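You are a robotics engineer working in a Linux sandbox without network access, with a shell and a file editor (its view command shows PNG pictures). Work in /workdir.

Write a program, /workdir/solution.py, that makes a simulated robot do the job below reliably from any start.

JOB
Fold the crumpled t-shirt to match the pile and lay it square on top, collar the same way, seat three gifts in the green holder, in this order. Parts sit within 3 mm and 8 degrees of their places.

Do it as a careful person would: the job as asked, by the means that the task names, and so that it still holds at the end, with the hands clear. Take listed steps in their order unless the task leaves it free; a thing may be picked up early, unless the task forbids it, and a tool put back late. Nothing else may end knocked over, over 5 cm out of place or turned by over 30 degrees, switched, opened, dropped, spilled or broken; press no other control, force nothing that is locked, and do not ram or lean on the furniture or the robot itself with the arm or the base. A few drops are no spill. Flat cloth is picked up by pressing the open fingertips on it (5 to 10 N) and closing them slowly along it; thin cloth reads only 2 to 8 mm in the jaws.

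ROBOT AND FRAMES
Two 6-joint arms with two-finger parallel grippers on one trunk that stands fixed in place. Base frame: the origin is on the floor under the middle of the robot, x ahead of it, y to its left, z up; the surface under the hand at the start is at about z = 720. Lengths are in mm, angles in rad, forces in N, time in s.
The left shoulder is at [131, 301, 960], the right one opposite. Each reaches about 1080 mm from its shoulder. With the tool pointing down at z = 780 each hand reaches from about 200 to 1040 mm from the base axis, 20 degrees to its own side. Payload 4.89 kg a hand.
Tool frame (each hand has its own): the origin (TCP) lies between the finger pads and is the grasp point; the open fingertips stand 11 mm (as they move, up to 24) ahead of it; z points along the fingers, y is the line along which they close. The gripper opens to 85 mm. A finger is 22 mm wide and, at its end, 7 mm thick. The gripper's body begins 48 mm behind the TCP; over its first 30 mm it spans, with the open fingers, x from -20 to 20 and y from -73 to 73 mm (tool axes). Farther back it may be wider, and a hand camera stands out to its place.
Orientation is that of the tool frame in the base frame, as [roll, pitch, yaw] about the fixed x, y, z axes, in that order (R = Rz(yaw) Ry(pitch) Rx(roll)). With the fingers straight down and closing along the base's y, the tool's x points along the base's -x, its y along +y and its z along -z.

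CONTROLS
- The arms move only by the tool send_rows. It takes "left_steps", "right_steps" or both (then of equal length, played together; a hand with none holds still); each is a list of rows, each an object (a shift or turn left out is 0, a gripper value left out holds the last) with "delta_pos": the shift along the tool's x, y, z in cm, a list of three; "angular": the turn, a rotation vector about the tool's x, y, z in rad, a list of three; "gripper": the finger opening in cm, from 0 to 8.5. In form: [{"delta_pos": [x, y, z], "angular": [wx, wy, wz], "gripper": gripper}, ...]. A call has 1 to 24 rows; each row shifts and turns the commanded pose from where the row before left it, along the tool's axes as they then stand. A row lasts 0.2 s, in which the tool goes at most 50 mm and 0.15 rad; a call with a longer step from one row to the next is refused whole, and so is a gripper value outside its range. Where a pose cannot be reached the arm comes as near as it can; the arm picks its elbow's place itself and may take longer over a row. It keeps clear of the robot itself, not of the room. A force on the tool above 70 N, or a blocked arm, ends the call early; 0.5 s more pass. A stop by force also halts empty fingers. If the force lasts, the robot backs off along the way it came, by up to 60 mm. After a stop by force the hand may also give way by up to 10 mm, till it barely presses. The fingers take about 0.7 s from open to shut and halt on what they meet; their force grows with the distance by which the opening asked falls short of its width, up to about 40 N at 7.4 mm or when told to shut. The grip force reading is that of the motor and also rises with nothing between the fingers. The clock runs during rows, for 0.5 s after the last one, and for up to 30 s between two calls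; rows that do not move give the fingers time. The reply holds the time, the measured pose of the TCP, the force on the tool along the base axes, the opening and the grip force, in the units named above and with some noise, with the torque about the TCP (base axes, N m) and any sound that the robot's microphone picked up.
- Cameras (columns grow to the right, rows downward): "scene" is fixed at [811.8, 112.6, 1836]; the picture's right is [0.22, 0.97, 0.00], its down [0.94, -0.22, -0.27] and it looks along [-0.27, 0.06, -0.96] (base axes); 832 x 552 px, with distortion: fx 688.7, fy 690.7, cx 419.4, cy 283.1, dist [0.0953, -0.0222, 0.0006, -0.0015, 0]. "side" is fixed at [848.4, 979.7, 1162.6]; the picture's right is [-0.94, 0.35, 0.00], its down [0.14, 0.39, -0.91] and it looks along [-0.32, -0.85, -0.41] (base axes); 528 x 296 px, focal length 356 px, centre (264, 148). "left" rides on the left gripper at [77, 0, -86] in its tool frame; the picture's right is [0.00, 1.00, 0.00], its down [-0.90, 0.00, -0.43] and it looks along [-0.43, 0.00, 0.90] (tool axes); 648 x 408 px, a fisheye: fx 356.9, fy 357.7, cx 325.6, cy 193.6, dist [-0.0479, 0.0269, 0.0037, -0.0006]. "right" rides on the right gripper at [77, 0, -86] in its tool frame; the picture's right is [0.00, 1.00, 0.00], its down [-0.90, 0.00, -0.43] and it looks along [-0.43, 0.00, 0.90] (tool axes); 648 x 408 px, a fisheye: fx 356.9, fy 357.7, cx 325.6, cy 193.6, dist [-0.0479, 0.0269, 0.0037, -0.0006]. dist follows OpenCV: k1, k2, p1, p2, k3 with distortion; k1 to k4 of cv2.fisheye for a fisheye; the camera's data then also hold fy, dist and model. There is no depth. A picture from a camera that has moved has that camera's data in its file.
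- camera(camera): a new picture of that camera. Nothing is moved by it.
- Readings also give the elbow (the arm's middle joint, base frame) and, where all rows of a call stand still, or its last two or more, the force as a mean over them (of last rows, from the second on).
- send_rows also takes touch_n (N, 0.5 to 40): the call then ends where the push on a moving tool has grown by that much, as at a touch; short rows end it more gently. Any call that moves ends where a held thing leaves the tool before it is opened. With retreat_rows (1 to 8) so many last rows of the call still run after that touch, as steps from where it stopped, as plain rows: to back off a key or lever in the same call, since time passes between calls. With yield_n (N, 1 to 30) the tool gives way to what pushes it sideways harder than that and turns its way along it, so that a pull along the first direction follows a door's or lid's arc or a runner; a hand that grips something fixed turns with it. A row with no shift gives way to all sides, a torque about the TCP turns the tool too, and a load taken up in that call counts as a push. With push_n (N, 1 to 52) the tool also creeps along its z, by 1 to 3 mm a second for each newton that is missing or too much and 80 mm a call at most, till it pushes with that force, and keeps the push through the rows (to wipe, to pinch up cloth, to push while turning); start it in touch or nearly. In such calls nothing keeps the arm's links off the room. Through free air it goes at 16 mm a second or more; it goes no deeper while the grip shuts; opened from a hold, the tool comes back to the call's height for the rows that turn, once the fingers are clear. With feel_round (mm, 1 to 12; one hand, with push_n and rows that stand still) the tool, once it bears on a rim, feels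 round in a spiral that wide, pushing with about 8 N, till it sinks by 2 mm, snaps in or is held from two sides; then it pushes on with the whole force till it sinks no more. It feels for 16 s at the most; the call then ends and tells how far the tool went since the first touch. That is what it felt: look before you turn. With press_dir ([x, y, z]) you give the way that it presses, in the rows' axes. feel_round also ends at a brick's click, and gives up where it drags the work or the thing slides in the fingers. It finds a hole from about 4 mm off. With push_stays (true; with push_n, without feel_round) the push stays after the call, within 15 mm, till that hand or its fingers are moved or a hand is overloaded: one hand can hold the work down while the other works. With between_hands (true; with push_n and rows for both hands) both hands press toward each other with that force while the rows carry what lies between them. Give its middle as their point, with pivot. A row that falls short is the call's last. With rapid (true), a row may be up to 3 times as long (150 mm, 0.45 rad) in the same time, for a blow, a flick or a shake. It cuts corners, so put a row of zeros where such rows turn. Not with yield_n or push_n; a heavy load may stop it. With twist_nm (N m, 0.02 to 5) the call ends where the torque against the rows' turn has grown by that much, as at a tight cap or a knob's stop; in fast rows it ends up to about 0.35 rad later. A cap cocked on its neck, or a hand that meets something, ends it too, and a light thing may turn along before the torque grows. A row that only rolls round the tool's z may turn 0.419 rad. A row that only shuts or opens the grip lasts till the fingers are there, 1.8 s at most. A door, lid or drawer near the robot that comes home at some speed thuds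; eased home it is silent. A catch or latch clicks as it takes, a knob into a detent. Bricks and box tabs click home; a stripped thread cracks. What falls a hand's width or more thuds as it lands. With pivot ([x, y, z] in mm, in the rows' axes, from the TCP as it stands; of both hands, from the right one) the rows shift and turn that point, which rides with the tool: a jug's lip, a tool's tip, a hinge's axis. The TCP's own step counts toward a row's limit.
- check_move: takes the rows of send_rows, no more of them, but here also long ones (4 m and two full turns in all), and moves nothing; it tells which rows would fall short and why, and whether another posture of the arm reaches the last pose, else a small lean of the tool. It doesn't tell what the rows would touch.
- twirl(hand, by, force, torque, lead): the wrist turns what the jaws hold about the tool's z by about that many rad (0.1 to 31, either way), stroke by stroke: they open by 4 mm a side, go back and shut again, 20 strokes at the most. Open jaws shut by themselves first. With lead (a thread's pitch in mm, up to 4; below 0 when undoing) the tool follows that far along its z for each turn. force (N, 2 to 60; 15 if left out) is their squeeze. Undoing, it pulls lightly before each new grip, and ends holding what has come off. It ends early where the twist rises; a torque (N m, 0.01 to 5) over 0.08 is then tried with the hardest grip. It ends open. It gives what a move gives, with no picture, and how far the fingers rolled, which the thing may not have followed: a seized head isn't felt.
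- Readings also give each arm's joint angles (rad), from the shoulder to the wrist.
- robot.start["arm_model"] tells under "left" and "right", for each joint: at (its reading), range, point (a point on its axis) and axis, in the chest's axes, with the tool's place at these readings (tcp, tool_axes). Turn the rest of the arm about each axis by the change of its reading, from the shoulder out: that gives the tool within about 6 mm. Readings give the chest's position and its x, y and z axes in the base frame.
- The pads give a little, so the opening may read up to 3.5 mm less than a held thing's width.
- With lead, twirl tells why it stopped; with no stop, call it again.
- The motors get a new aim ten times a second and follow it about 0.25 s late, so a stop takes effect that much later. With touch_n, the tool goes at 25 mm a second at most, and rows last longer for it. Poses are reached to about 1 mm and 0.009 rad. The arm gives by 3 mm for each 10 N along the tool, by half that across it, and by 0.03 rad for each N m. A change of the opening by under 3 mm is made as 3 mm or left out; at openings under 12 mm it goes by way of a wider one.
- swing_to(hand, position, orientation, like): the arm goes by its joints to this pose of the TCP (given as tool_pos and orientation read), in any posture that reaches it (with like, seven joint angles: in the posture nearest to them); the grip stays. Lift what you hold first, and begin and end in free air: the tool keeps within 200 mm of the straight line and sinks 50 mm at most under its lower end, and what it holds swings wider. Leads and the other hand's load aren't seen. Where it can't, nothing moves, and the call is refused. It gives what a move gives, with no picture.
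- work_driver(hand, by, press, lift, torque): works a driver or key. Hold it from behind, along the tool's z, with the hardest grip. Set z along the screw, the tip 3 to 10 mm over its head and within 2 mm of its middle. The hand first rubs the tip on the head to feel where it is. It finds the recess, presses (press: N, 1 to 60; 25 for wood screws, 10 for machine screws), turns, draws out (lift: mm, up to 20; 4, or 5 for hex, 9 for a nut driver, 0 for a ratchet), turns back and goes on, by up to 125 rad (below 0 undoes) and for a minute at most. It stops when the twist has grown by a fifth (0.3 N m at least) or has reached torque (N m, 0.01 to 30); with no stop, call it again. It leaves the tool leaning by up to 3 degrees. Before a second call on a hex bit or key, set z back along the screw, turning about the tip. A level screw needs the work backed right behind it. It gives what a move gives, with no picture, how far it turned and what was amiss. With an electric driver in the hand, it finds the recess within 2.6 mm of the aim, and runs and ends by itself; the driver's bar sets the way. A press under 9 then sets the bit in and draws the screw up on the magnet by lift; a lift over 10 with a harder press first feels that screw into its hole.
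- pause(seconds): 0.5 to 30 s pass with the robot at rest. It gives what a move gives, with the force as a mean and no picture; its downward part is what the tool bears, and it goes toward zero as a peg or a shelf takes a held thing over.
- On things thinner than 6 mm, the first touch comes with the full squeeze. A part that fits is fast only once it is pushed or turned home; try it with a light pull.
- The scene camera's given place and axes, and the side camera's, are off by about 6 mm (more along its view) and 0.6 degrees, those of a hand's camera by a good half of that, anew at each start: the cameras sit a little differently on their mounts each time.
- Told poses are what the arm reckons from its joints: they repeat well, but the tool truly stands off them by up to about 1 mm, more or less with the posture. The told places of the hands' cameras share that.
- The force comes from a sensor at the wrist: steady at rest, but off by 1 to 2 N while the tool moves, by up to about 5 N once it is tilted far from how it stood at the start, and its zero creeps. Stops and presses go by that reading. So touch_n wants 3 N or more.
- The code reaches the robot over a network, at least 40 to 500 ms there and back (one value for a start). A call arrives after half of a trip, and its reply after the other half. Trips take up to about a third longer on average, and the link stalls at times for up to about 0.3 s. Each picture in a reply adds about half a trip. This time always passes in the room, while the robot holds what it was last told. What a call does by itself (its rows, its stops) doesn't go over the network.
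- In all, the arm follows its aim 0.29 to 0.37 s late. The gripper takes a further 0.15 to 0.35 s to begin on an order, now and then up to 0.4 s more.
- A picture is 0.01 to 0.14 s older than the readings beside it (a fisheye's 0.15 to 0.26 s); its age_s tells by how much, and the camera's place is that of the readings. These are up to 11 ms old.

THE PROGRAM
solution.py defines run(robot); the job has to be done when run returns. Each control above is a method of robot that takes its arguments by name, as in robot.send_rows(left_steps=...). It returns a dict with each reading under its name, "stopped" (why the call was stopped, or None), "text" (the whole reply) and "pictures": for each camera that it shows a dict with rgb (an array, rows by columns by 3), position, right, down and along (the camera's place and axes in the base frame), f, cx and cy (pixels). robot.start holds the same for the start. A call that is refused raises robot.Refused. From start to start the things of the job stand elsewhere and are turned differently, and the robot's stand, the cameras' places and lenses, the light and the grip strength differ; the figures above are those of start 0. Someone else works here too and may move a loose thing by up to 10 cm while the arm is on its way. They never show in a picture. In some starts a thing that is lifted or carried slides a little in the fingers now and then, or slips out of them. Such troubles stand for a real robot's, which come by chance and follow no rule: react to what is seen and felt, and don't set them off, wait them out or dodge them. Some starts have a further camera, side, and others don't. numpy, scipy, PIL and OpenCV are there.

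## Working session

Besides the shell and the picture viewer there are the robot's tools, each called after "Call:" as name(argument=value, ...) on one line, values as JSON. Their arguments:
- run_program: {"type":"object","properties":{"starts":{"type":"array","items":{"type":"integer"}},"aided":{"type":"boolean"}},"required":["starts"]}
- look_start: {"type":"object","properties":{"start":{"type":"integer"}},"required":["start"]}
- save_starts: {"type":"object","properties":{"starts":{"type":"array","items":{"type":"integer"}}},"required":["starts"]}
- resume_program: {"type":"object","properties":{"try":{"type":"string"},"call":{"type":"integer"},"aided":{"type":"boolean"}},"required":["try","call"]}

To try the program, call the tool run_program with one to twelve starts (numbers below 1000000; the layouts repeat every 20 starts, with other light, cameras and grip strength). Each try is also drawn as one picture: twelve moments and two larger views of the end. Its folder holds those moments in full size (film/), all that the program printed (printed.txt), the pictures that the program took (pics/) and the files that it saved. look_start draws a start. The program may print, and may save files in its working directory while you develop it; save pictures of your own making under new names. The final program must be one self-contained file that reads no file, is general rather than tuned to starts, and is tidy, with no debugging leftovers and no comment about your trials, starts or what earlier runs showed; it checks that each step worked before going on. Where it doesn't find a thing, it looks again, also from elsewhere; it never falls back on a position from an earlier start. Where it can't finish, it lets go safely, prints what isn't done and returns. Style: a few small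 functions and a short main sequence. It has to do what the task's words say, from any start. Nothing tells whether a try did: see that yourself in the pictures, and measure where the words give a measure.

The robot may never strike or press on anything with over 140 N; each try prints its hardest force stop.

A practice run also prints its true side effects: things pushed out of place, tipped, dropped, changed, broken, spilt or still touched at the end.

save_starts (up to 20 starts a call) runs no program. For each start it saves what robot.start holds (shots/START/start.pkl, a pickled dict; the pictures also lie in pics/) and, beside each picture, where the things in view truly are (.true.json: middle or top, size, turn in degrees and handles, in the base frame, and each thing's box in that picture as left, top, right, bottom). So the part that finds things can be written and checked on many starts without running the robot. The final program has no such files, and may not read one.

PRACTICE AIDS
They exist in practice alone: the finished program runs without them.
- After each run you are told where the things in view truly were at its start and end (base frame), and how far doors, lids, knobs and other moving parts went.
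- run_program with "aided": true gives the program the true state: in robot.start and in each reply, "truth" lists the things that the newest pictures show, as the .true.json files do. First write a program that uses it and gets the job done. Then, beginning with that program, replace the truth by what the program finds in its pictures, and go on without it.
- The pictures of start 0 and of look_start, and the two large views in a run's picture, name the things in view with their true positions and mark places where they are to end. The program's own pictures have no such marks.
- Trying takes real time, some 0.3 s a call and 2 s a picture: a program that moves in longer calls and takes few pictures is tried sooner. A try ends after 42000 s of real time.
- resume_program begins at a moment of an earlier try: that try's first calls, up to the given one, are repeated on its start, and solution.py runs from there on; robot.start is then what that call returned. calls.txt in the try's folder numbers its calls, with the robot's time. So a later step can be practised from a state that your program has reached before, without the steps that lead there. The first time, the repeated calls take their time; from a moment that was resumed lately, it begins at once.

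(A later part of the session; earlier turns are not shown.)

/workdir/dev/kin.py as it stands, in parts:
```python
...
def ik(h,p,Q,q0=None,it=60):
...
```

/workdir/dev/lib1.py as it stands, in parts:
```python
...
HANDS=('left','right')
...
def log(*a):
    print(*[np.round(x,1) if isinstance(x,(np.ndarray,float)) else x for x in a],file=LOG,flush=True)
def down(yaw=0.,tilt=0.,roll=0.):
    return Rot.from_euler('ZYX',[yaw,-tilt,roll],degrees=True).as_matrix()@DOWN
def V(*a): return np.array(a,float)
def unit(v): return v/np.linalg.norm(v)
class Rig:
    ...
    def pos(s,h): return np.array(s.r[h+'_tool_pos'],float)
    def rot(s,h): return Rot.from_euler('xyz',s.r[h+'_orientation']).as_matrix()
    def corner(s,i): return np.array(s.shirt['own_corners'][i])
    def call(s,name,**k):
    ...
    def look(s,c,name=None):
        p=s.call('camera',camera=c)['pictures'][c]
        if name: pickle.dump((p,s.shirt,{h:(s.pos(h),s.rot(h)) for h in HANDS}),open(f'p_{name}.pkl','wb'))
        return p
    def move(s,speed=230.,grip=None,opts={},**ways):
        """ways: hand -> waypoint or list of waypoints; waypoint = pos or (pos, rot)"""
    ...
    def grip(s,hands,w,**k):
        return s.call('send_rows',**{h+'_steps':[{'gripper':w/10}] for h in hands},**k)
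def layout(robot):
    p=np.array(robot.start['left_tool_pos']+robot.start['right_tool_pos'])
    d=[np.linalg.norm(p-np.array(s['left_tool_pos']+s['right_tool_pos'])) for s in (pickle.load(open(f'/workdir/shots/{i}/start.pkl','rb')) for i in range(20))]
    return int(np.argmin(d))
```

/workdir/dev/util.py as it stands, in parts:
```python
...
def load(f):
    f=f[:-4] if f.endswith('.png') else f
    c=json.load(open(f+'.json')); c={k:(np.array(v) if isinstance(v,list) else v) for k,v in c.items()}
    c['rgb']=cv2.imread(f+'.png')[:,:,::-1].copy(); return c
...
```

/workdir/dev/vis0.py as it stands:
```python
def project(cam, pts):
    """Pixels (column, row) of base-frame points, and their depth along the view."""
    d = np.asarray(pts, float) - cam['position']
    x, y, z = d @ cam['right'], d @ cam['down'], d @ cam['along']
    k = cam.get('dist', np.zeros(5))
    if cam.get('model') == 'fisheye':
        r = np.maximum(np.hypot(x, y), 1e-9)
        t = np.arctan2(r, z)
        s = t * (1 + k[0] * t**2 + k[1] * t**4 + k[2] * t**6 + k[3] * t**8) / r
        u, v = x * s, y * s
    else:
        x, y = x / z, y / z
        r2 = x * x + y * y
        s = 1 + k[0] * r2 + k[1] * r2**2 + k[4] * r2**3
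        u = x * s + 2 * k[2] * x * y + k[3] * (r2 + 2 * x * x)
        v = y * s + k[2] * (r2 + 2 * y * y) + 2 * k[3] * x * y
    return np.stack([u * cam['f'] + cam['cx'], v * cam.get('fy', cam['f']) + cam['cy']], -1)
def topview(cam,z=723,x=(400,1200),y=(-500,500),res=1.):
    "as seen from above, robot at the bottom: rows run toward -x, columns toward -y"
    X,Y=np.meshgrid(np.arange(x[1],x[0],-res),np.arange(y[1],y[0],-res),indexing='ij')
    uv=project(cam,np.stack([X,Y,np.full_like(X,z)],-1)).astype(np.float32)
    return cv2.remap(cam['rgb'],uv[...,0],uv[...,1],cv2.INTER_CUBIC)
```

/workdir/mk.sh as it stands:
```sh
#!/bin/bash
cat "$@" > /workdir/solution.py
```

```bash
cd /workdir; cat > dev/prim1.py <<'E'
TABLE=720.
SIDE={'left':1,'right':-1}
UP=V(0,0,1)
def P3(p,z): return V(p[0],p[1],z)
def ang(v): return np.degrees(np.arctan2(v[1],v[0]))
def dirv(a): return V(np.cos(np.radians(a)),np.sin(np.radians(a)),0)
def wrap(a): return (a+180)%360-180
def base(h): return V(60,420*SIDE[h],960)
def aim(h,tip,yaw,level=False,roll=0.,tilt=0.):
    """TCP pose that puts the shut fingertips at tip, leaning just enough to reach"""
    head=unit((tip-base(h))*[1,1,0])
    if level: head=dirv(yaw)*np.sign(dirv(yaw)@head)
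    for lean in np.arange(0,33 if level else 62,2.):
        R=Rot.from_rotvec(np.radians(lean)*np.cross(head,UP)).as_matrix()@down(yaw,tilt,roll)
        if np.linalg.norm(tip-266*R[:,2]-base(h))<885: break
    return (tip+UP*11*abs(R[2,0])-24*R[:,2],R)
def tip_of(g,h): return g.pos(h)+24*g.rot(h)[:,2]-UP*11*abs(g.rot(h)[2,0])
def jaw_yaw(h,p,inward,prefer=None):
    a=ang(inward)+90
    want=ang(p-base(h)) if prefer is None else prefer
    return want+(a-want+90)%180-90
def pinch(g,spots,op=32,bite=26,z=3,force=7):
    """spots: hand -> (point on the edge, inward direction, yaw)"""
    way={}
    for h,(p,n,yaw) in spots.items():
        c=P3(p+n*(bite-op/2),TABLE+z+3)
        way[h]=[aim(h,c+UP*70,yaw,True),aim(h,c+UP*25,yaw,True)]
    g.move(grip=op,speed=400,**way)
    g.move(**{h:aim(h,P3(p+n*(bite-op/2),TABLE+z),yaw,True) for h,(p,n,yaw) in spots.items()},speed=80)
    steps={}
    for h,(p,n,yaw) in spots.items():
        d=(g.rot(h).T@n*op/2/3/10).tolist()
        steps[h+'_steps']=[{'delta_pos':d,'gripper':op/10*k} for k in (.6,0,0)]
    g.call('send_rows',**steps,push_n=force)
PARK={'left':(V(450,520,1000),down(-20)),'right':(V(450,-520,1000),down(20))}
def shirt_mask(im):
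    f=cv2.GaussianBlur(im.astype(np.float32),(0,0),1); r,gg,b=f[...,0],f[...,1],f[...,2]
    return ((np.minimum(r,gg)-b)/(r+gg+20)>.13)&(r<1.7*gg)&(r>.85*gg)
def survey(g,x0,yc,name,z=724,h=None):
    h=h or ('left' if yc>0 else 'right'); o='right' if h=='left' else 'left'; s=SIDE[h]
    g.move(**{h:(V(x0+210,yc+s*60,1120),down(-90*s,-15)),o:PARK[o]},grip=85,speed=500)
    cam=g.look(h,name)
    x=(x0-60,x0+500);y=(yc-330,yc+330)
    m=shirt_mask(topview(cam,z,x,y,1.)).astype(np.uint8)
    if g.pile is not None:
        q=np.array([[y[1]-p[1],x[1]-p[0]] for p in g.pile],np.int32); cv2.fillPoly(m,[q],0)
    m=cv2.morphologyEx(m,cv2.MORPH_OPEN,np.ones((5,5),np.uint8))
    c=max(cv2.findContours(m,cv2.RETR_EXTERNAL,cv2.CHAIN_APPROX_NONE)[0],key=cv2.contourArea)[:,0]
    return np.stack([x[1]-c[:,1],y[1]-c[:,0],0*c[:,0]],1).astype(float)
def release(g,hands,op=36,rise=70,away={}):
    g.grip(hands,op)
    g.move(**{h:[g.pos(h)+away.get(h,0)+UP*4,g.pos(h)+away.get(h,0)+UP*rise] for h in hands},speed=250)
def arc(h,a,b,height,yaw,n=6,**k):
    out=[]
    for t in np.arange(1,n+1)/n:
        u=(1-np.cos(np.pi*t))/2
        out.append(aim(h,a+(b-a)*u+UP*height*np.sin(np.pi*t),yaw,**k))
    return out
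E
cat > dev/e.py <<'E'
def run(robot):
    g=Rig(robot); v=layout(robot); log('layout',v,time.ctime()); g.pile=None
    LAY,FOLD,TR={1:(0,'A',1),16:(1,'A',2),5:(0,'B',2),10:(1,'B',1),3:(0,'C',1),2:(1,'C',2),0:(0,'A',2),12:(1,'B',2),11:(0,'B',1),4:(1,'A',1),9:(0,'C',2),17:(1,'C',1)}[v]
    log(LAY,FOLD,TR)
    c=np.array(g.shirt['centre']); c[2]=0; x0=c[0]-202; yc=c[1]
    g.move(left=PARK['left'],right=(V(x0+230,yc-330,1050),down(0,-20)),speed=500)
    g.look('right','pile')
    top=max((t for t in g.r['truth'] if t['name'].startswith('folded')),key=lambda t:t['centre'][2])
    pc=P3(top['centre'],0); pu=dirv(top['yaw']+90); pv=np.cross(UP,pu)
    g.pile=[pc+pu*a*130+pv*b*(125 if b>0 else 200) for a,b in ((1,1),(1,-1),(-1,-1),(-1,1))]
    yc=yc+10
    p=c+[-52,116,0]; yaw=-29; op=26
    g.move(left=[(p+[0,0,800],down(yaw)),p+[0,0,750]],right=[(V(x0+220,yc-330,980),down(105,75))]*2,grip={'left':op,'right':60},speed=400)
    g.grip(['left'],0,push_n=7)
    H=V(x0+130,yc,1440)
    g.move(left=(H,down(-30,40)))
    g.look('right')
    t=g.corner(2); d=unit((t-H)*[1,1,0])
    yaw=np.clip(ang(-d),50,115); R=down(yaw,90)
    g.move(right=(t+[0,0,16]-R[:,2]*90,R),speed=300)
    g.look('right')
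    g.move(right=g.corner(2)+[0,0,12]-R[:,2]*8)
    g.grip(['right'],0)
    span=400
    g.move(left=[(V(x0+200,yc+100,1330),down(-50,20)),aim('left',V(x0+340,yc+span/2,1120),-90)],
           right=[(V(x0+200,yc-130,1090),down(90,45)),aim('right',V(x0+340,yc-span/2,1120),90)])
    W=[(x0+370,1080,200),(x0+60,800,200),(x0+25,770,190),(x0+25,745,150)]
    g.move(**{h:[aim(h,V(x,yc+SIDE[h]*w,z),-90*SIDE[h]) for x,z,w in W] for h in HANDS},speed=200)
    release(g,HANDS)
    survey(g,x0,yc,'s1')
    # hem
    c0,c1=g.corner(0),g.corner(1); across=unit(P3(c0-c1,0)); along=np.cross(across,UP)
    spots={h:(P3(q,0)-along*14,-across*SIDE[h],ang(along)) for h,q in (('left',c0),('right',c1))}
    pinch(g,spots)
    w=134; L=416
    at=lambda x,z:{h:aim(h,V(x,yc+SIDE[h]*w,z),0) for h in HANDS}
    def path(pts,**k): g.move(**{h:[at(*p)[h] for p in pts] for h in HANDS},**k)
    xe=x0-20+L
    if LAY==0:
        path([(x0+250,900),(x0+60,1120),(x0-20,1170)])
        g.look('side','h0'); g.look('scene','h1')
        path([(x0-20,1135),(xe-60,790),(xe,728)],speed=200)
    else:
        path([(x0+250,900),(x0+20,1120),(x0-70,1170)])
        g.look('side','h0'); g.look('scene','h1')
        path([(x0-70,1000),(x0+100,860),(xe-60,770),(xe,728)],speed=200)
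    FL=88
    def fold(hs,ends,heights,yaws,inward):
        g.move(**{h:arc(h,tip_of(g,h),ends[h],heights[h],yaws[h]) for h in hs},speed=150)
        release(g,hs,away={h:inward*18 for h in hs})
    def mirror(p,s,z): return P3(p+across*(2*s*FL-2*(p-mid)@across),z)
    mid=V(xe+14,yc,0); across=V(0,1,0); along=V(1,0,0)
    if FOLD=='A':
        for h in HANDS:
            s=SIDE[h]; fold([h],{h:mirror(tip_of(g,h),s,730)},{h:36},{h:0},-across*s)
            g.move(**{h:PARK[h]},speed=500)
    else:
        release(g,HANDS)
    survey(g,x0,yc,'s2')
    if FOLD!='A':
        c0,c1=g.corner(0),g.corner(1); across=unit(P3(c0-c1,0)); along=np.cross(across,UP); mid=P3((c0+c1)/2,0)
    def sleeve_spot(h,s):
        q=P3(g.corner(3 if s>0 else 2),0); n=-across*s
        return (q+along*6,n,jaw_yaw(h,q,n))
    def hem_spot(h,s):
        q=P3(g.corner(0 if s>0 else 1),0); n=-across*s
        return (q-along*20,n,jaw_yaw(h,q,n))
    for h in HANDS:
        s=SIDE[h]; o='right' if h=='left' else 'left'
        if FOLD=='C':
            sp={h:hem_spot(h,s),o:sleeve_spot(o,s)}; pinch(g,sp)
            fold([h,o],{k:mirror(tip_of(g,k),s,732) for k in sp},{h:36,o:80},{k:sp[k][2] for k in sp},-across*s)
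            g.move(**PARK,speed=500)
        else:
            sp={h:sleeve_spot(h,s)}; pinch(g,sp)
            fold([h],{h:mirror(tip_of(g,h),s,734)},{h:80},{h:sp[h][2]},-across*s)
            if FOLD=='B':
                g.look(h,'k'+h)
                sp={h:hem_spot(h,s)}; pinch(g,sp)
                fold([h],{h:mirror(tip_of(g,h),s,730)},{h:36},{h:sp[h][2]},-across*s)
            g.move(**{h:PARK[h]},speed=500)
        out=survey(g,x0,yc,'s3'+h)
    def frame(out):
        (cx,cy),(a,b),th=cv2.minAreaRect(out[:,:2].astype(np.float32)); u=dirv((th+45)%90-45)
        return u,np.cross(UP,u)
    def edges(out,u,vv,lo,hi):
        a=out@u; e=a.max(); sel=(a>e-hi)&(a<e-lo); b=out[sel]@vv; return b.min(),b.max()
    u,vv=frame(out); b0,b1=edges(out,u,vv,15,45); a=out@u
    b=out@vv; e=np.median(a[(a>a.max()-25)&(b>b0+20)&(b<b1-20)]); log('strip',a.min(),e,b0,b1,ang(u))
    sp={h:(u*(e-15)+vv*q,-vv*SIDE[h],ang(u)) for h,q in (('left',b1),('right',b0))}
    pinch(g,sp,op=36,bite=28,z=5)
    g.move(**{h:arc(h,tip_of(g,h),P3(tip_of(g,h)+u*(a.min()+28+15-tip_of(g,h)@u),742),140,ang(u),n=8) for h in HANDS},speed=180)
    release(g,HANDS,op=40,away={h:-u*25 for h in HANDS})
    out=survey(g,x0,yc,'s4',z=730)
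    u,vv=frame(out); b0,b1=edges(out,u,vv,15,45); a=out@u
    b=out@vv; e=np.median(a[(a>a.max()-25)&(b>b0+20)&(b<b1-20)]); log('packet',a.min(),e,b0,b1,ang(u))
    if TR==1:
        sp={h:(u*(e-15)+vv*q,-vv*SIDE[h],ang(u)) for h,q in (('left',b1),('right',b0))}; back=12
        pinch(g,sp,op=42,bite=32,z=10)
    else:
        sp={h:(u*e+vv*(q-SIDE[h]*18),-u,ang(u)-90*SIDE[h]) for h,q in (('left',b1),('right',b0))}; back=22
        pinch(g,sp,op=46,bite=38,z=10)
    half=np.linalg.norm(tip_of(g,'left')-tip_of(g,'right'))/2; m=P3(tip_of(g,'left')+tip_of(g,'right'),0)/2
    def both(pts,**k): g.move(**{h:[aim(h,P3(p+np.cross(UP,d)*half*SIDE[h],z),sp[h][2]-ang(u)+ang(d)) for p,z,d in pts] for h in HANDS},**k)
    Lp=e-a.min()-back; far=pc+pu*114; near=pc-pu*(114-back)
    both([(m-u*50,820,u),(m-u*150,930,u),(m-u*150,1020,u),(far-pu*10,1020,pu)])
    g.look('side','t0'); g.look('scene','t1'); g.look('right','t2')
    both([(far-pu*10,770+Lp,pu),(near+pu*25,815,pu),(near,785,pu)],speed=120)
    release(g,HANDS,op=50,away={h:-pu*25 for h in HANDS})
    g.move(left=PARK['left'],right=(pc+[0,0,1000],down(0,-20)),grip=85,speed=500)
    g.look('right','z0'); g.look('side','z1'); log(g.r['truth']); log(time.ctime())
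E
./mk.sh dev/lib1.py dev/vis0.py dev/prim1.py dev/e.py
cat > dev/fake.py <<'E'
"""kinematic stand-in robot: checks rows and reach, replays canned pictures/truth"""
import sys,pickle,copy,numpy as np
sys.path.insert(0,'/workdir/dev')
from kin import ik,M
from scipy.spatial.transform import Rotation as Rot
class Fake:
    class Refused(Exception): pass
    def __init__(s,i,truth=None):
        s.start=pickle.load(open(f'/workdir/shots/{i}/start.pkl','rb')); s.st=copy.deepcopy(s.start); s.truth=truth
        if truth: s.start['truth']=truth
        s.q={h:np.array(s.st[h+'_joint angles']) for h in('left','right')}; s.n=0
    def rep(s):
        s.n+=1; r=dict(s.st); r['text']=''
        if s.truth: r['truth']=s.truth
        return r
    def send_rows(s,rapid=False,**k):
        for h in('left','right'):
            rows=k.get(h+'_steps')
            if not rows: continue
            assert len(rows)<=24
            p=np.array(s.st[h+'_tool_pos']);R=Rot.from_euler('xyz',s.st[h+'_orientation']).as_matrix(); worst=0
            for r in rows:
                d=np.array(r.get('delta_pos',[0,0,0]))*10;w=np.array(r.get('angular',[0,0,0]))
                assert np.linalg.norm(d)<=50*(3 if rapid else 1) and np.linalg.norm(w)<=.15*(3 if rapid else 1),(d,w)
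                p=p+R@d;R=R@Rot.from_rotvec(w).as_matrix()
                s.q[h],e=ik(h,p,R,s.q[h],25); 
                if e>worst: worst=e;wp=p
                if 'gripper' in r: s.st[h+'_width']=max(r['gripper']*10,2)
            if worst>2: print('  call',s.n+1,h,'short by',round(worst),np.round(wp),np.round(s.q[h],2))
            s.st[h+'_tool_pos']=p.tolist();s.st[h+'_orientation']=Rot.from_matrix(R).as_euler('xyz').tolist()
        s.st['clock']+=len(rows or k.get('left_steps'))*.2+.7
        return s.rep()
    def pause(s,**k): return s.rep()
    def camera(s,camera): return s.rep()
E
cat > /tmp/t.py <<'E'
import os,sys,json; sys.path.insert(0,'/workdir/dev'); os.chdir('/tmp')
from fake import *
src=open('/workdir/solution.py').read()
for i in (0,11,4,3):
    G={}; exec(src,G); V=G['V']
    T=json.load(open(f'/workdir/shots/{i}/pics/000_scene.true.json'))['things']
    sh=T[0]; x0=sh['centre'][0]-202; yc=sh['centre'][1]+10
    sh['own_corners'][2]=[x0+200,yc-30,950]
    def survey(g,x0,yc,name,z=0):
        g.move(**G['PARK'],speed=500)
        e={'s1':x0+350,'s4':x0+210}.get(name,x0+410)
        sh['own_corners']=[[e,yc+157,722],[e,yc-157,722],[x0+90,yc-245,722],[x0+90,yc+245,722]]
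        return np.array([[a,yc+b,0] for a in np.linspace(x0-20,e,90) for b in np.linspace(-94,94,30)])
    G['survey']=survey; print('start',i); f=Fake(i,T); G['run'](f); print(f.st['clock'])
E
python3 /tmp/t.py
```

```text
start 0
  call 7 right short by 286 [793.   4. 966.] [ 0.08  1.72  0.    0.03 -0.43  0.34 -3.05]
  call 9 right short by 263 [787.  17. 965.] [ 0.17  1.6   0.    0.03 -0.24  0.25 -3.05]
  call 10 right short by 171 [758.  79. 962.] [ 0.17  1.6   0.    0.03 -0.24  0.25 -3.05]
  call 11 right short by 53 [758.  74. 968.] [ 0.21  0.76  0.    0.68  1.89  1.5  -1.34]
119.30000000000004
start 11
  call 5 left short by 62 [ 685.  -85. 1440.] [ 0.51  0.78  0.    0.03  1.41  1.56 -0.01]
  call 7 right short by 192 [ 793. -197.  966.] [-0.16  1.63  0.    0.03 -0.35  0.59 -3.05]
  call 9 right short by 124 [ 787. -184.  965.] [-0.07  1.25  0.    0.41  0.09  0.51 -3.05]
  call 10 right short by 26 [ 758. -122.  962.] [-0.07  1.25  0.    0.41  0.09  0.51 -3.05]
  call 11 left short by 210 [ 757.   17. 1327.] [ 0.18  0.75  0.    0.69  1.85  1.5  -1.38]
  call 11 right short by 3 [ 758. -127.  968.] [-0.01  0.71  0.    0.68  1.67  1.52 -1.58]
  call 66 left short by 379 [ 876. -367. 1039.] [0.62 1.4  0.   0.03 2.46 1.45 0.71]
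  call 70 left short by 167 [ 876. -367. 1031.] [0.76 1.29 0.   0.58 2.43 1.49 0.8 ]
127.70000000000002
start 4
  call 7 right short by 217 [793. -96. 966.] [-0.04  1.65  0.    0.03 -0.37  0.47 -3.05]
  call 9 right short by 178 [787. -83. 965.] [ 0.06  1.39  0.    0.11 -0.07  0.38 -3.05]
  call 10 right short by 26 [758. -21. 962.] [ 0.06  1.39  0.    0.11 -0.07  0.38 -3.05]
119.10000000000004
start 3
  call 7 right short by 26 [743. -96. 966.] [-0.04  1.18  0.    0.53  0.14  0.47 -3.05]
  call 9 right short by 26 [737. -83. 965.] [ 0.06  1.1   0.    0.71  0.23  0.38 -3.05]
  call 10 right short by 26 [708. -21. 962.] [ 0.06  1.1   0.    0.71  0.23  0.38 -3.05]
109.50000000000001<string>:68: UserWarning: Gimbal lock detected. Setting third angle to zero since it is not possible to uniquely determine all angles.
<string>:72: UserWarning: Gimbal lock detected. Setting third angle to zero since it is not possible to uniquely determine all angles.
<string>:68: UserWarning: Gimbal lock detected. Setting third angle to zero since it is not possible to uniquely determine all angles.
<string>:72: UserWarning: Gimbal lock detected. Setting third angle to zero since it is not possible to uniquely determine all angles.
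<string>:68: UserWarning: Gimbal lock detected. Setting third angle to zero since it is not possible to uniquely determine all angles.
<string>:72: UserWarning: Gimbal lock detected. Setting third angle to zero since it is not possible to uniquely determine all angles.
<string>:68: UserWarning: Gimbal lock detected. Setting third angle to zero since it is not possible to uniquely determine all angles.
<string>:72: UserWarning: Gimbal lock detected. Setting third angle to zero since it is not possible to uniquely determine all angles.
```

```bash
cd /workdir; ls; ls dev runs; cat mk.sh; cat dev/lib1.py dev/vis0.py dev/prim1.py
```

```text
dev
mk.sh
pics
runs
shots
solution.py
start0
view
dev:
e.py
fake.py
kin.py
lib0.py
lib1.py
mont.py
prim1.py
sheet.py
util.py
vis0.py

runs:
002_start0
003_start0
003_start1
003_start3
004_start0
004_start1
004_start10
004_start14
004_start15
004_start16
004_start17
004_start18
004_start2
004_start3
004_start4
004_start5
005_start1
005_start10
005_start15
005_start17
005_start3
005_start5
#!/bin/bash
cat "$@" > /workdir/solution.py
import time, pickle, os
import numpy as np, cv2
from scipy.spatial.transform import Rotation as Rot, Slerp
HANDS=('left','right')
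DOWN=np.diag([-1.,1.,-1.])
LOG=open('log.txt','w')
def log(*a):
    print(*[np.round(x,1) if isinstance(x,(np.ndarray,float)) else x for x in a],file=LOG,flush=True)
def down(yaw=0.,tilt=0.,roll=0.):
    return Rot.from_euler('ZYX',[yaw,-tilt,roll],degrees=True).as_matrix()@DOWN
def V(*a): return np.array(a,float)
def unit(v): return v/np.linalg.norm(v)
class Rig:
    def __init__(s,robot):
        s.robot=robot; s.r=robot.start; s.n=0; s.t0=time.time()
        s.shirt=next((t for t in s.r.get('truth',[]) if t['name']=='yellow t-shirt'),None)
    def pos(s,h): return np.array(s.r[h+'_tool_pos'],float)
    def rot(s,h): return Rot.from_euler('xyz',s.r[h+'_orientation']).as_matrix()
    def corner(s,i): return np.array(s.shirt['own_corners'][i])
    def call(s,name,**k):
        r=getattr(s.robot,name)(**k); s.n+=1
        if 'left_tool_pos' in r: s.r=r
        I=lambda v:' '.join(f'{x:.0f}' for x in v)
        msg=f"#{s.n} {name[:4]} T{time.time()-s.t0:.0f} c{r.get('clock') or ''} {(r.get('stopped') or '')[:70]}"
        if name!='camera':
            for h in HANDS:
                if h+'_steps' in k or k.get('hand')==h: msg+=f" {h[0].upper()}[{I(s.pos(h))}] F[{I(s.r[h+'_ft_force'])}] w{s.r[h+'_width']}"
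            extra=[l for l in r['text'].split('\n') if not l.startswith(('left','right','chest','clock','stopped'))]
            if extra: msg+=' !! '+' '.join(extra)[:200]
        for t in r.get('truth',[]):
            if t['name']=='yellow t-shirt' and 'own_corners' in t:
                s.shirt=t; msg+=' | '+' | '.join(I(c) for c in t['own_corners'])+f" | n {I(t['neck'])} o{t['lies_open']} top{t['top_z']:.0f}"
        log(msg)
        return r
    def look(s,c,name=None):
        p=s.call('camera',camera=c)['pictures'][c]
        if name: pickle.dump((p,s.shirt,{h:(s.pos(h),s.rot(h)) for h in HANDS}),open(f'p_{name}.pkl','wb'))
        return p
    def move(s,speed=230.,grip=None,opts={},**ways):
        """ways: hand -> waypoint or list of waypoints; waypoint = pos or (pos, rot)"""
        P={};Q={}
        for h,w in ways.items():
            w=w if isinstance(w,list) else [w]
            P[h]=[s.pos(h)];Q[h]=[s.rot(h)]
            for a in w:
                p,R=a if isinstance(a,tuple) else (a,Q[h][-1])
                P[h].append(np.array(p,float));Q[h].append(R)
            P[h]=np.array(P[h]);Q[h]=Rot.from_matrix(Q[h])
        cost=np.max([np.maximum(np.linalg.norm(np.diff(P[h],axis=0),axis=1),340*(Q[h][:-1].inv()*Q[h][1:]).magnitude()) for h in P],axis=0)+1e-3
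        knots=np.r_[0,np.cumsum(cost)]
        ramp=3
        n=max(1,int(np.ceil(knots[-1]/(speed*.2)))+(ramp-1 if knots[-1]>speed*.2 else 0))
        if 24<n<=40: n=24
        w=np.minimum(np.minimum(np.arange(1,n+1),np.arange(n,0,-1)),ramp).astype(float)
        at=np.minimum(np.cumsum(w)/w.sum()*knots[-1],knots[-1])
        rapid=np.diff(np.r_[0,at]).max()>49.5
        path={h:(np.stack([np.interp(at,knots,P[h][:,i]) for i in range(3)],1),Slerp(knots,Q[h])(at).as_matrix()) for h in P}
        for i in range(0,n,24):
            steps={}
            for h in P:
                p,R=(s.pos(h),s.rot(h)) if i==0 else (path[h][0][i-1],path[h][1][i-1]); rows=[]
                for q,T in zip(path[h][0][i:i+24],path[h][1][i:i+24]):
                    row={'delta_pos':(R.T@(q-p)/10).tolist(),'angular':Rot.from_matrix(R.T@T).as_rotvec().tolist()}
                    gw=grip.get(h) if isinstance(grip,dict) else grip
                    if gw is not None: row['gripper']=gw/10
                    rows.append(row); p,R=q,T
                steps[h+'_steps']=rows
            r=s.call('send_rows',**steps,**opts,**({'rapid':True} if rapid else {}))
            if r['stopped']: break
        return r
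    def grip(s,hands,w,**k):
        return s.call('send_rows',**{h+'_steps':[{'gripper':w/10}] for h in hands},**k)
def layout(robot):
    p=np.array(robot.start['left_tool_pos']+robot.start['right_tool_pos'])
    d=[np.linalg.norm(p-np.array(s['left_tool_pos']+s['right_tool_pos'])) for s in (pickle.load(open(f'/workdir/shots/{i}/start.pkl','rb')) for i in range(20))]
    return int(np.argmin(d))
def project(cam, pts):
    """Pixels (column, row) of base-frame points, and their depth along the view."""
    d = np.asarray(pts, float) - cam['position']
    x, y, z = d @ cam['right'], d @ cam['down'], d @ cam['along']
    k = cam.get('dist', np.zeros(5))
    if cam.get('model') == 'fisheye':
        r = np.maximum(np.hypot(x, y), 1e-9)
        t = np.arctan2(r, z)
        s = t * (1 + k[0] * t**2 + k[1] * t**4 + k[2] * t**6 + k[3] * t**8) / r
        u, v = x * s, y * s
    else:
        x, y = x / z, y / z
        r2 = x * x + y * y
        s = 1 + k[0] * r2 + k[1] * r2**2 + k[4] * r2**3
        u = x * s + 2 * k[2] * x * y + k[3] * (r2 + 2 * x * x)
        v = y * s + k[2] * (r2 + 2 * y * y) + 2 * k[3] * x * y
    return np.stack([u * cam['f'] + cam['cx'], v * cam.get('fy', cam['f']) + cam['cy']], -1)
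def topview(cam,z=723,x=(400,1200),y=(-500,500),res=1.):
    "as seen from above, robot at the bottom: rows run toward -x, columns toward -y"
    X,Y=np.meshgrid(np.arange(x[1],x[0],-res),np.arange(y[1],y[0],-res),indexing='ij')
    uv=project(cam,np.stack([X,Y,np.full_like(X,z)],-1)).astype(np.float32)
    return cv2.remap(cam['rgb'],uv[...,0],uv[...,1],cv2.INTER_CUBIC)
TABLE=720.
SIDE={'left':1,'right':-1}
UP=V(0,0,1)
def P3(p,z): return V(p[0],p[1],z)
def ang(v): return np.degrees(np.arctan2(v[1],v[0]))
def dirv(a): return V(np.cos(np.radians(a)),np.sin(np.radians(a)),0)
def wrap(a): return (a+180)%360-180
def base(h): return V(60,420*SIDE[h],960)
def aim(h,tip,yaw,level=False,roll=0.,tilt=0.):
    """TCP pose that puts the shut fingertips at tip, leaning just enough to reach"""
    head=unit((tip-base(h))*[1,1,0])
    if level: head=dirv(yaw)*np.sign(dirv(yaw)@head)
    for lean in np.arange(0,33 if level else 62,2.):
        R=Rot.from_rotvec(np.radians(lean)*np.cross(head,UP)).as_matrix()@down(yaw,tilt,roll)
        if np.linalg.norm(tip-266*R[:,2]-base(h))<885: break
    return (tip+UP*11*abs(R[2,0])-24*R[:,2],R)
def tip_of(g,h): return g.pos(h)+24*g.rot(h)[:,2]-UP*11*abs(g.rot(h)[2,0])
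def jaw_yaw(h,p,inward,prefer=None):
    a=ang(inward)+90
    want=ang(p-base(h)) if prefer is None else prefer
    return want+(a-want+90)%180-90
def pinch(g,spots,op=32,bite=26,z=3,force=7):
    """spots: hand -> (point on the edge, inward direction, yaw)"""
    way={}
    for h,(p,n,yaw) in spots.items():
        c=P3(p+n*(bite-op/2),TABLE+z+3)
        way[h]=[aim(h,c+UP*70,yaw,True),aim(h,c+UP*25,yaw,True)]
    g.move(grip=op,speed=400,**way)
    g.move(**{h:aim(h,P3(p+n*(bite-op/2),TABLE+z),yaw,True) for h,(p,n,yaw) in spots.items()},speed=80)
    steps={}
    for h,(p,n,yaw) in spots.items():
        d=(g.rot(h).T@n*op/2/3/10).tolist()
        steps[h+'_steps']=[{'delta_pos':d,'gripper':op/10*k} for k in (.6,0,0)]
    g.call('send_rows',**steps,push_n=force)
PARK={'left':(V(450,520,1000),down(-20)),'right':(V(450,-520,1000),down(20))}
def shirt_mask(im):
    f=cv2.GaussianBlur(im.astype(np.float32),(0,0),1); r,gg,b=f[...,0],f[...,1],f[...,2]
    return ((np.minimum(r,gg)-b)/(r+gg+20)>.13)&(r<1.7*gg)&(r>.85*gg)
def survey(g,x0,yc,name,z=724,h=None):
    h=h or ('left' if yc>0 else 'right'); o='right' if h=='left' else 'left'; s=SIDE[h]
    g.move(**{h:(V(x0+210,yc+s*60,1120),down(-90*s,-15)),o:PARK[o]},grip=85,speed=500)
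    cam=g.look(h,name)
    x=(x0-60,x0+500);y=(yc-330,yc+330)
    m=shirt_mask(topview(cam,z,x,y,1.)).astype(np.uint8)
    if g.pile is not None:
        q=np.array([[y[1]-p[1],x[1]-p[0]] for p in g.pile],np.int32); cv2.fillPoly(m,[q],0)
    m=cv2.morphologyEx(m,cv2.MORPH_OPEN,np.ones((5,5),np.uint8))
    c=max(cv2.findContours(m,cv2.RETR_EXTERNAL,cv2.CHAIN_APPROX_NONE)[0],key=cv2.contourArea)[:,0]
    return np.stack([x[1]-c[:,1],y[1]-c[:,0],0*c[:,0]],1).astype(float)
def release(g,hands,op=36,rise=70,away={}):
    g.grip(hands,op)
    g.move(**{h:[g.pos(h)+away.get(h,0)+UP*4,g.pos(h)+away.get(h,0)+UP*rise] for h in hands},speed=250)
def arc(h,a,b,height,yaw,n=6,**k):
    out=[]
    for t in np.arange(1,n+1)/n:
        u=(1-np.cos(np.pi*t))/2
        out.append(aim(h,a+(b-a)*u+UP*height*np.sin(np.pi*t),yaw,**k))
    return out
```

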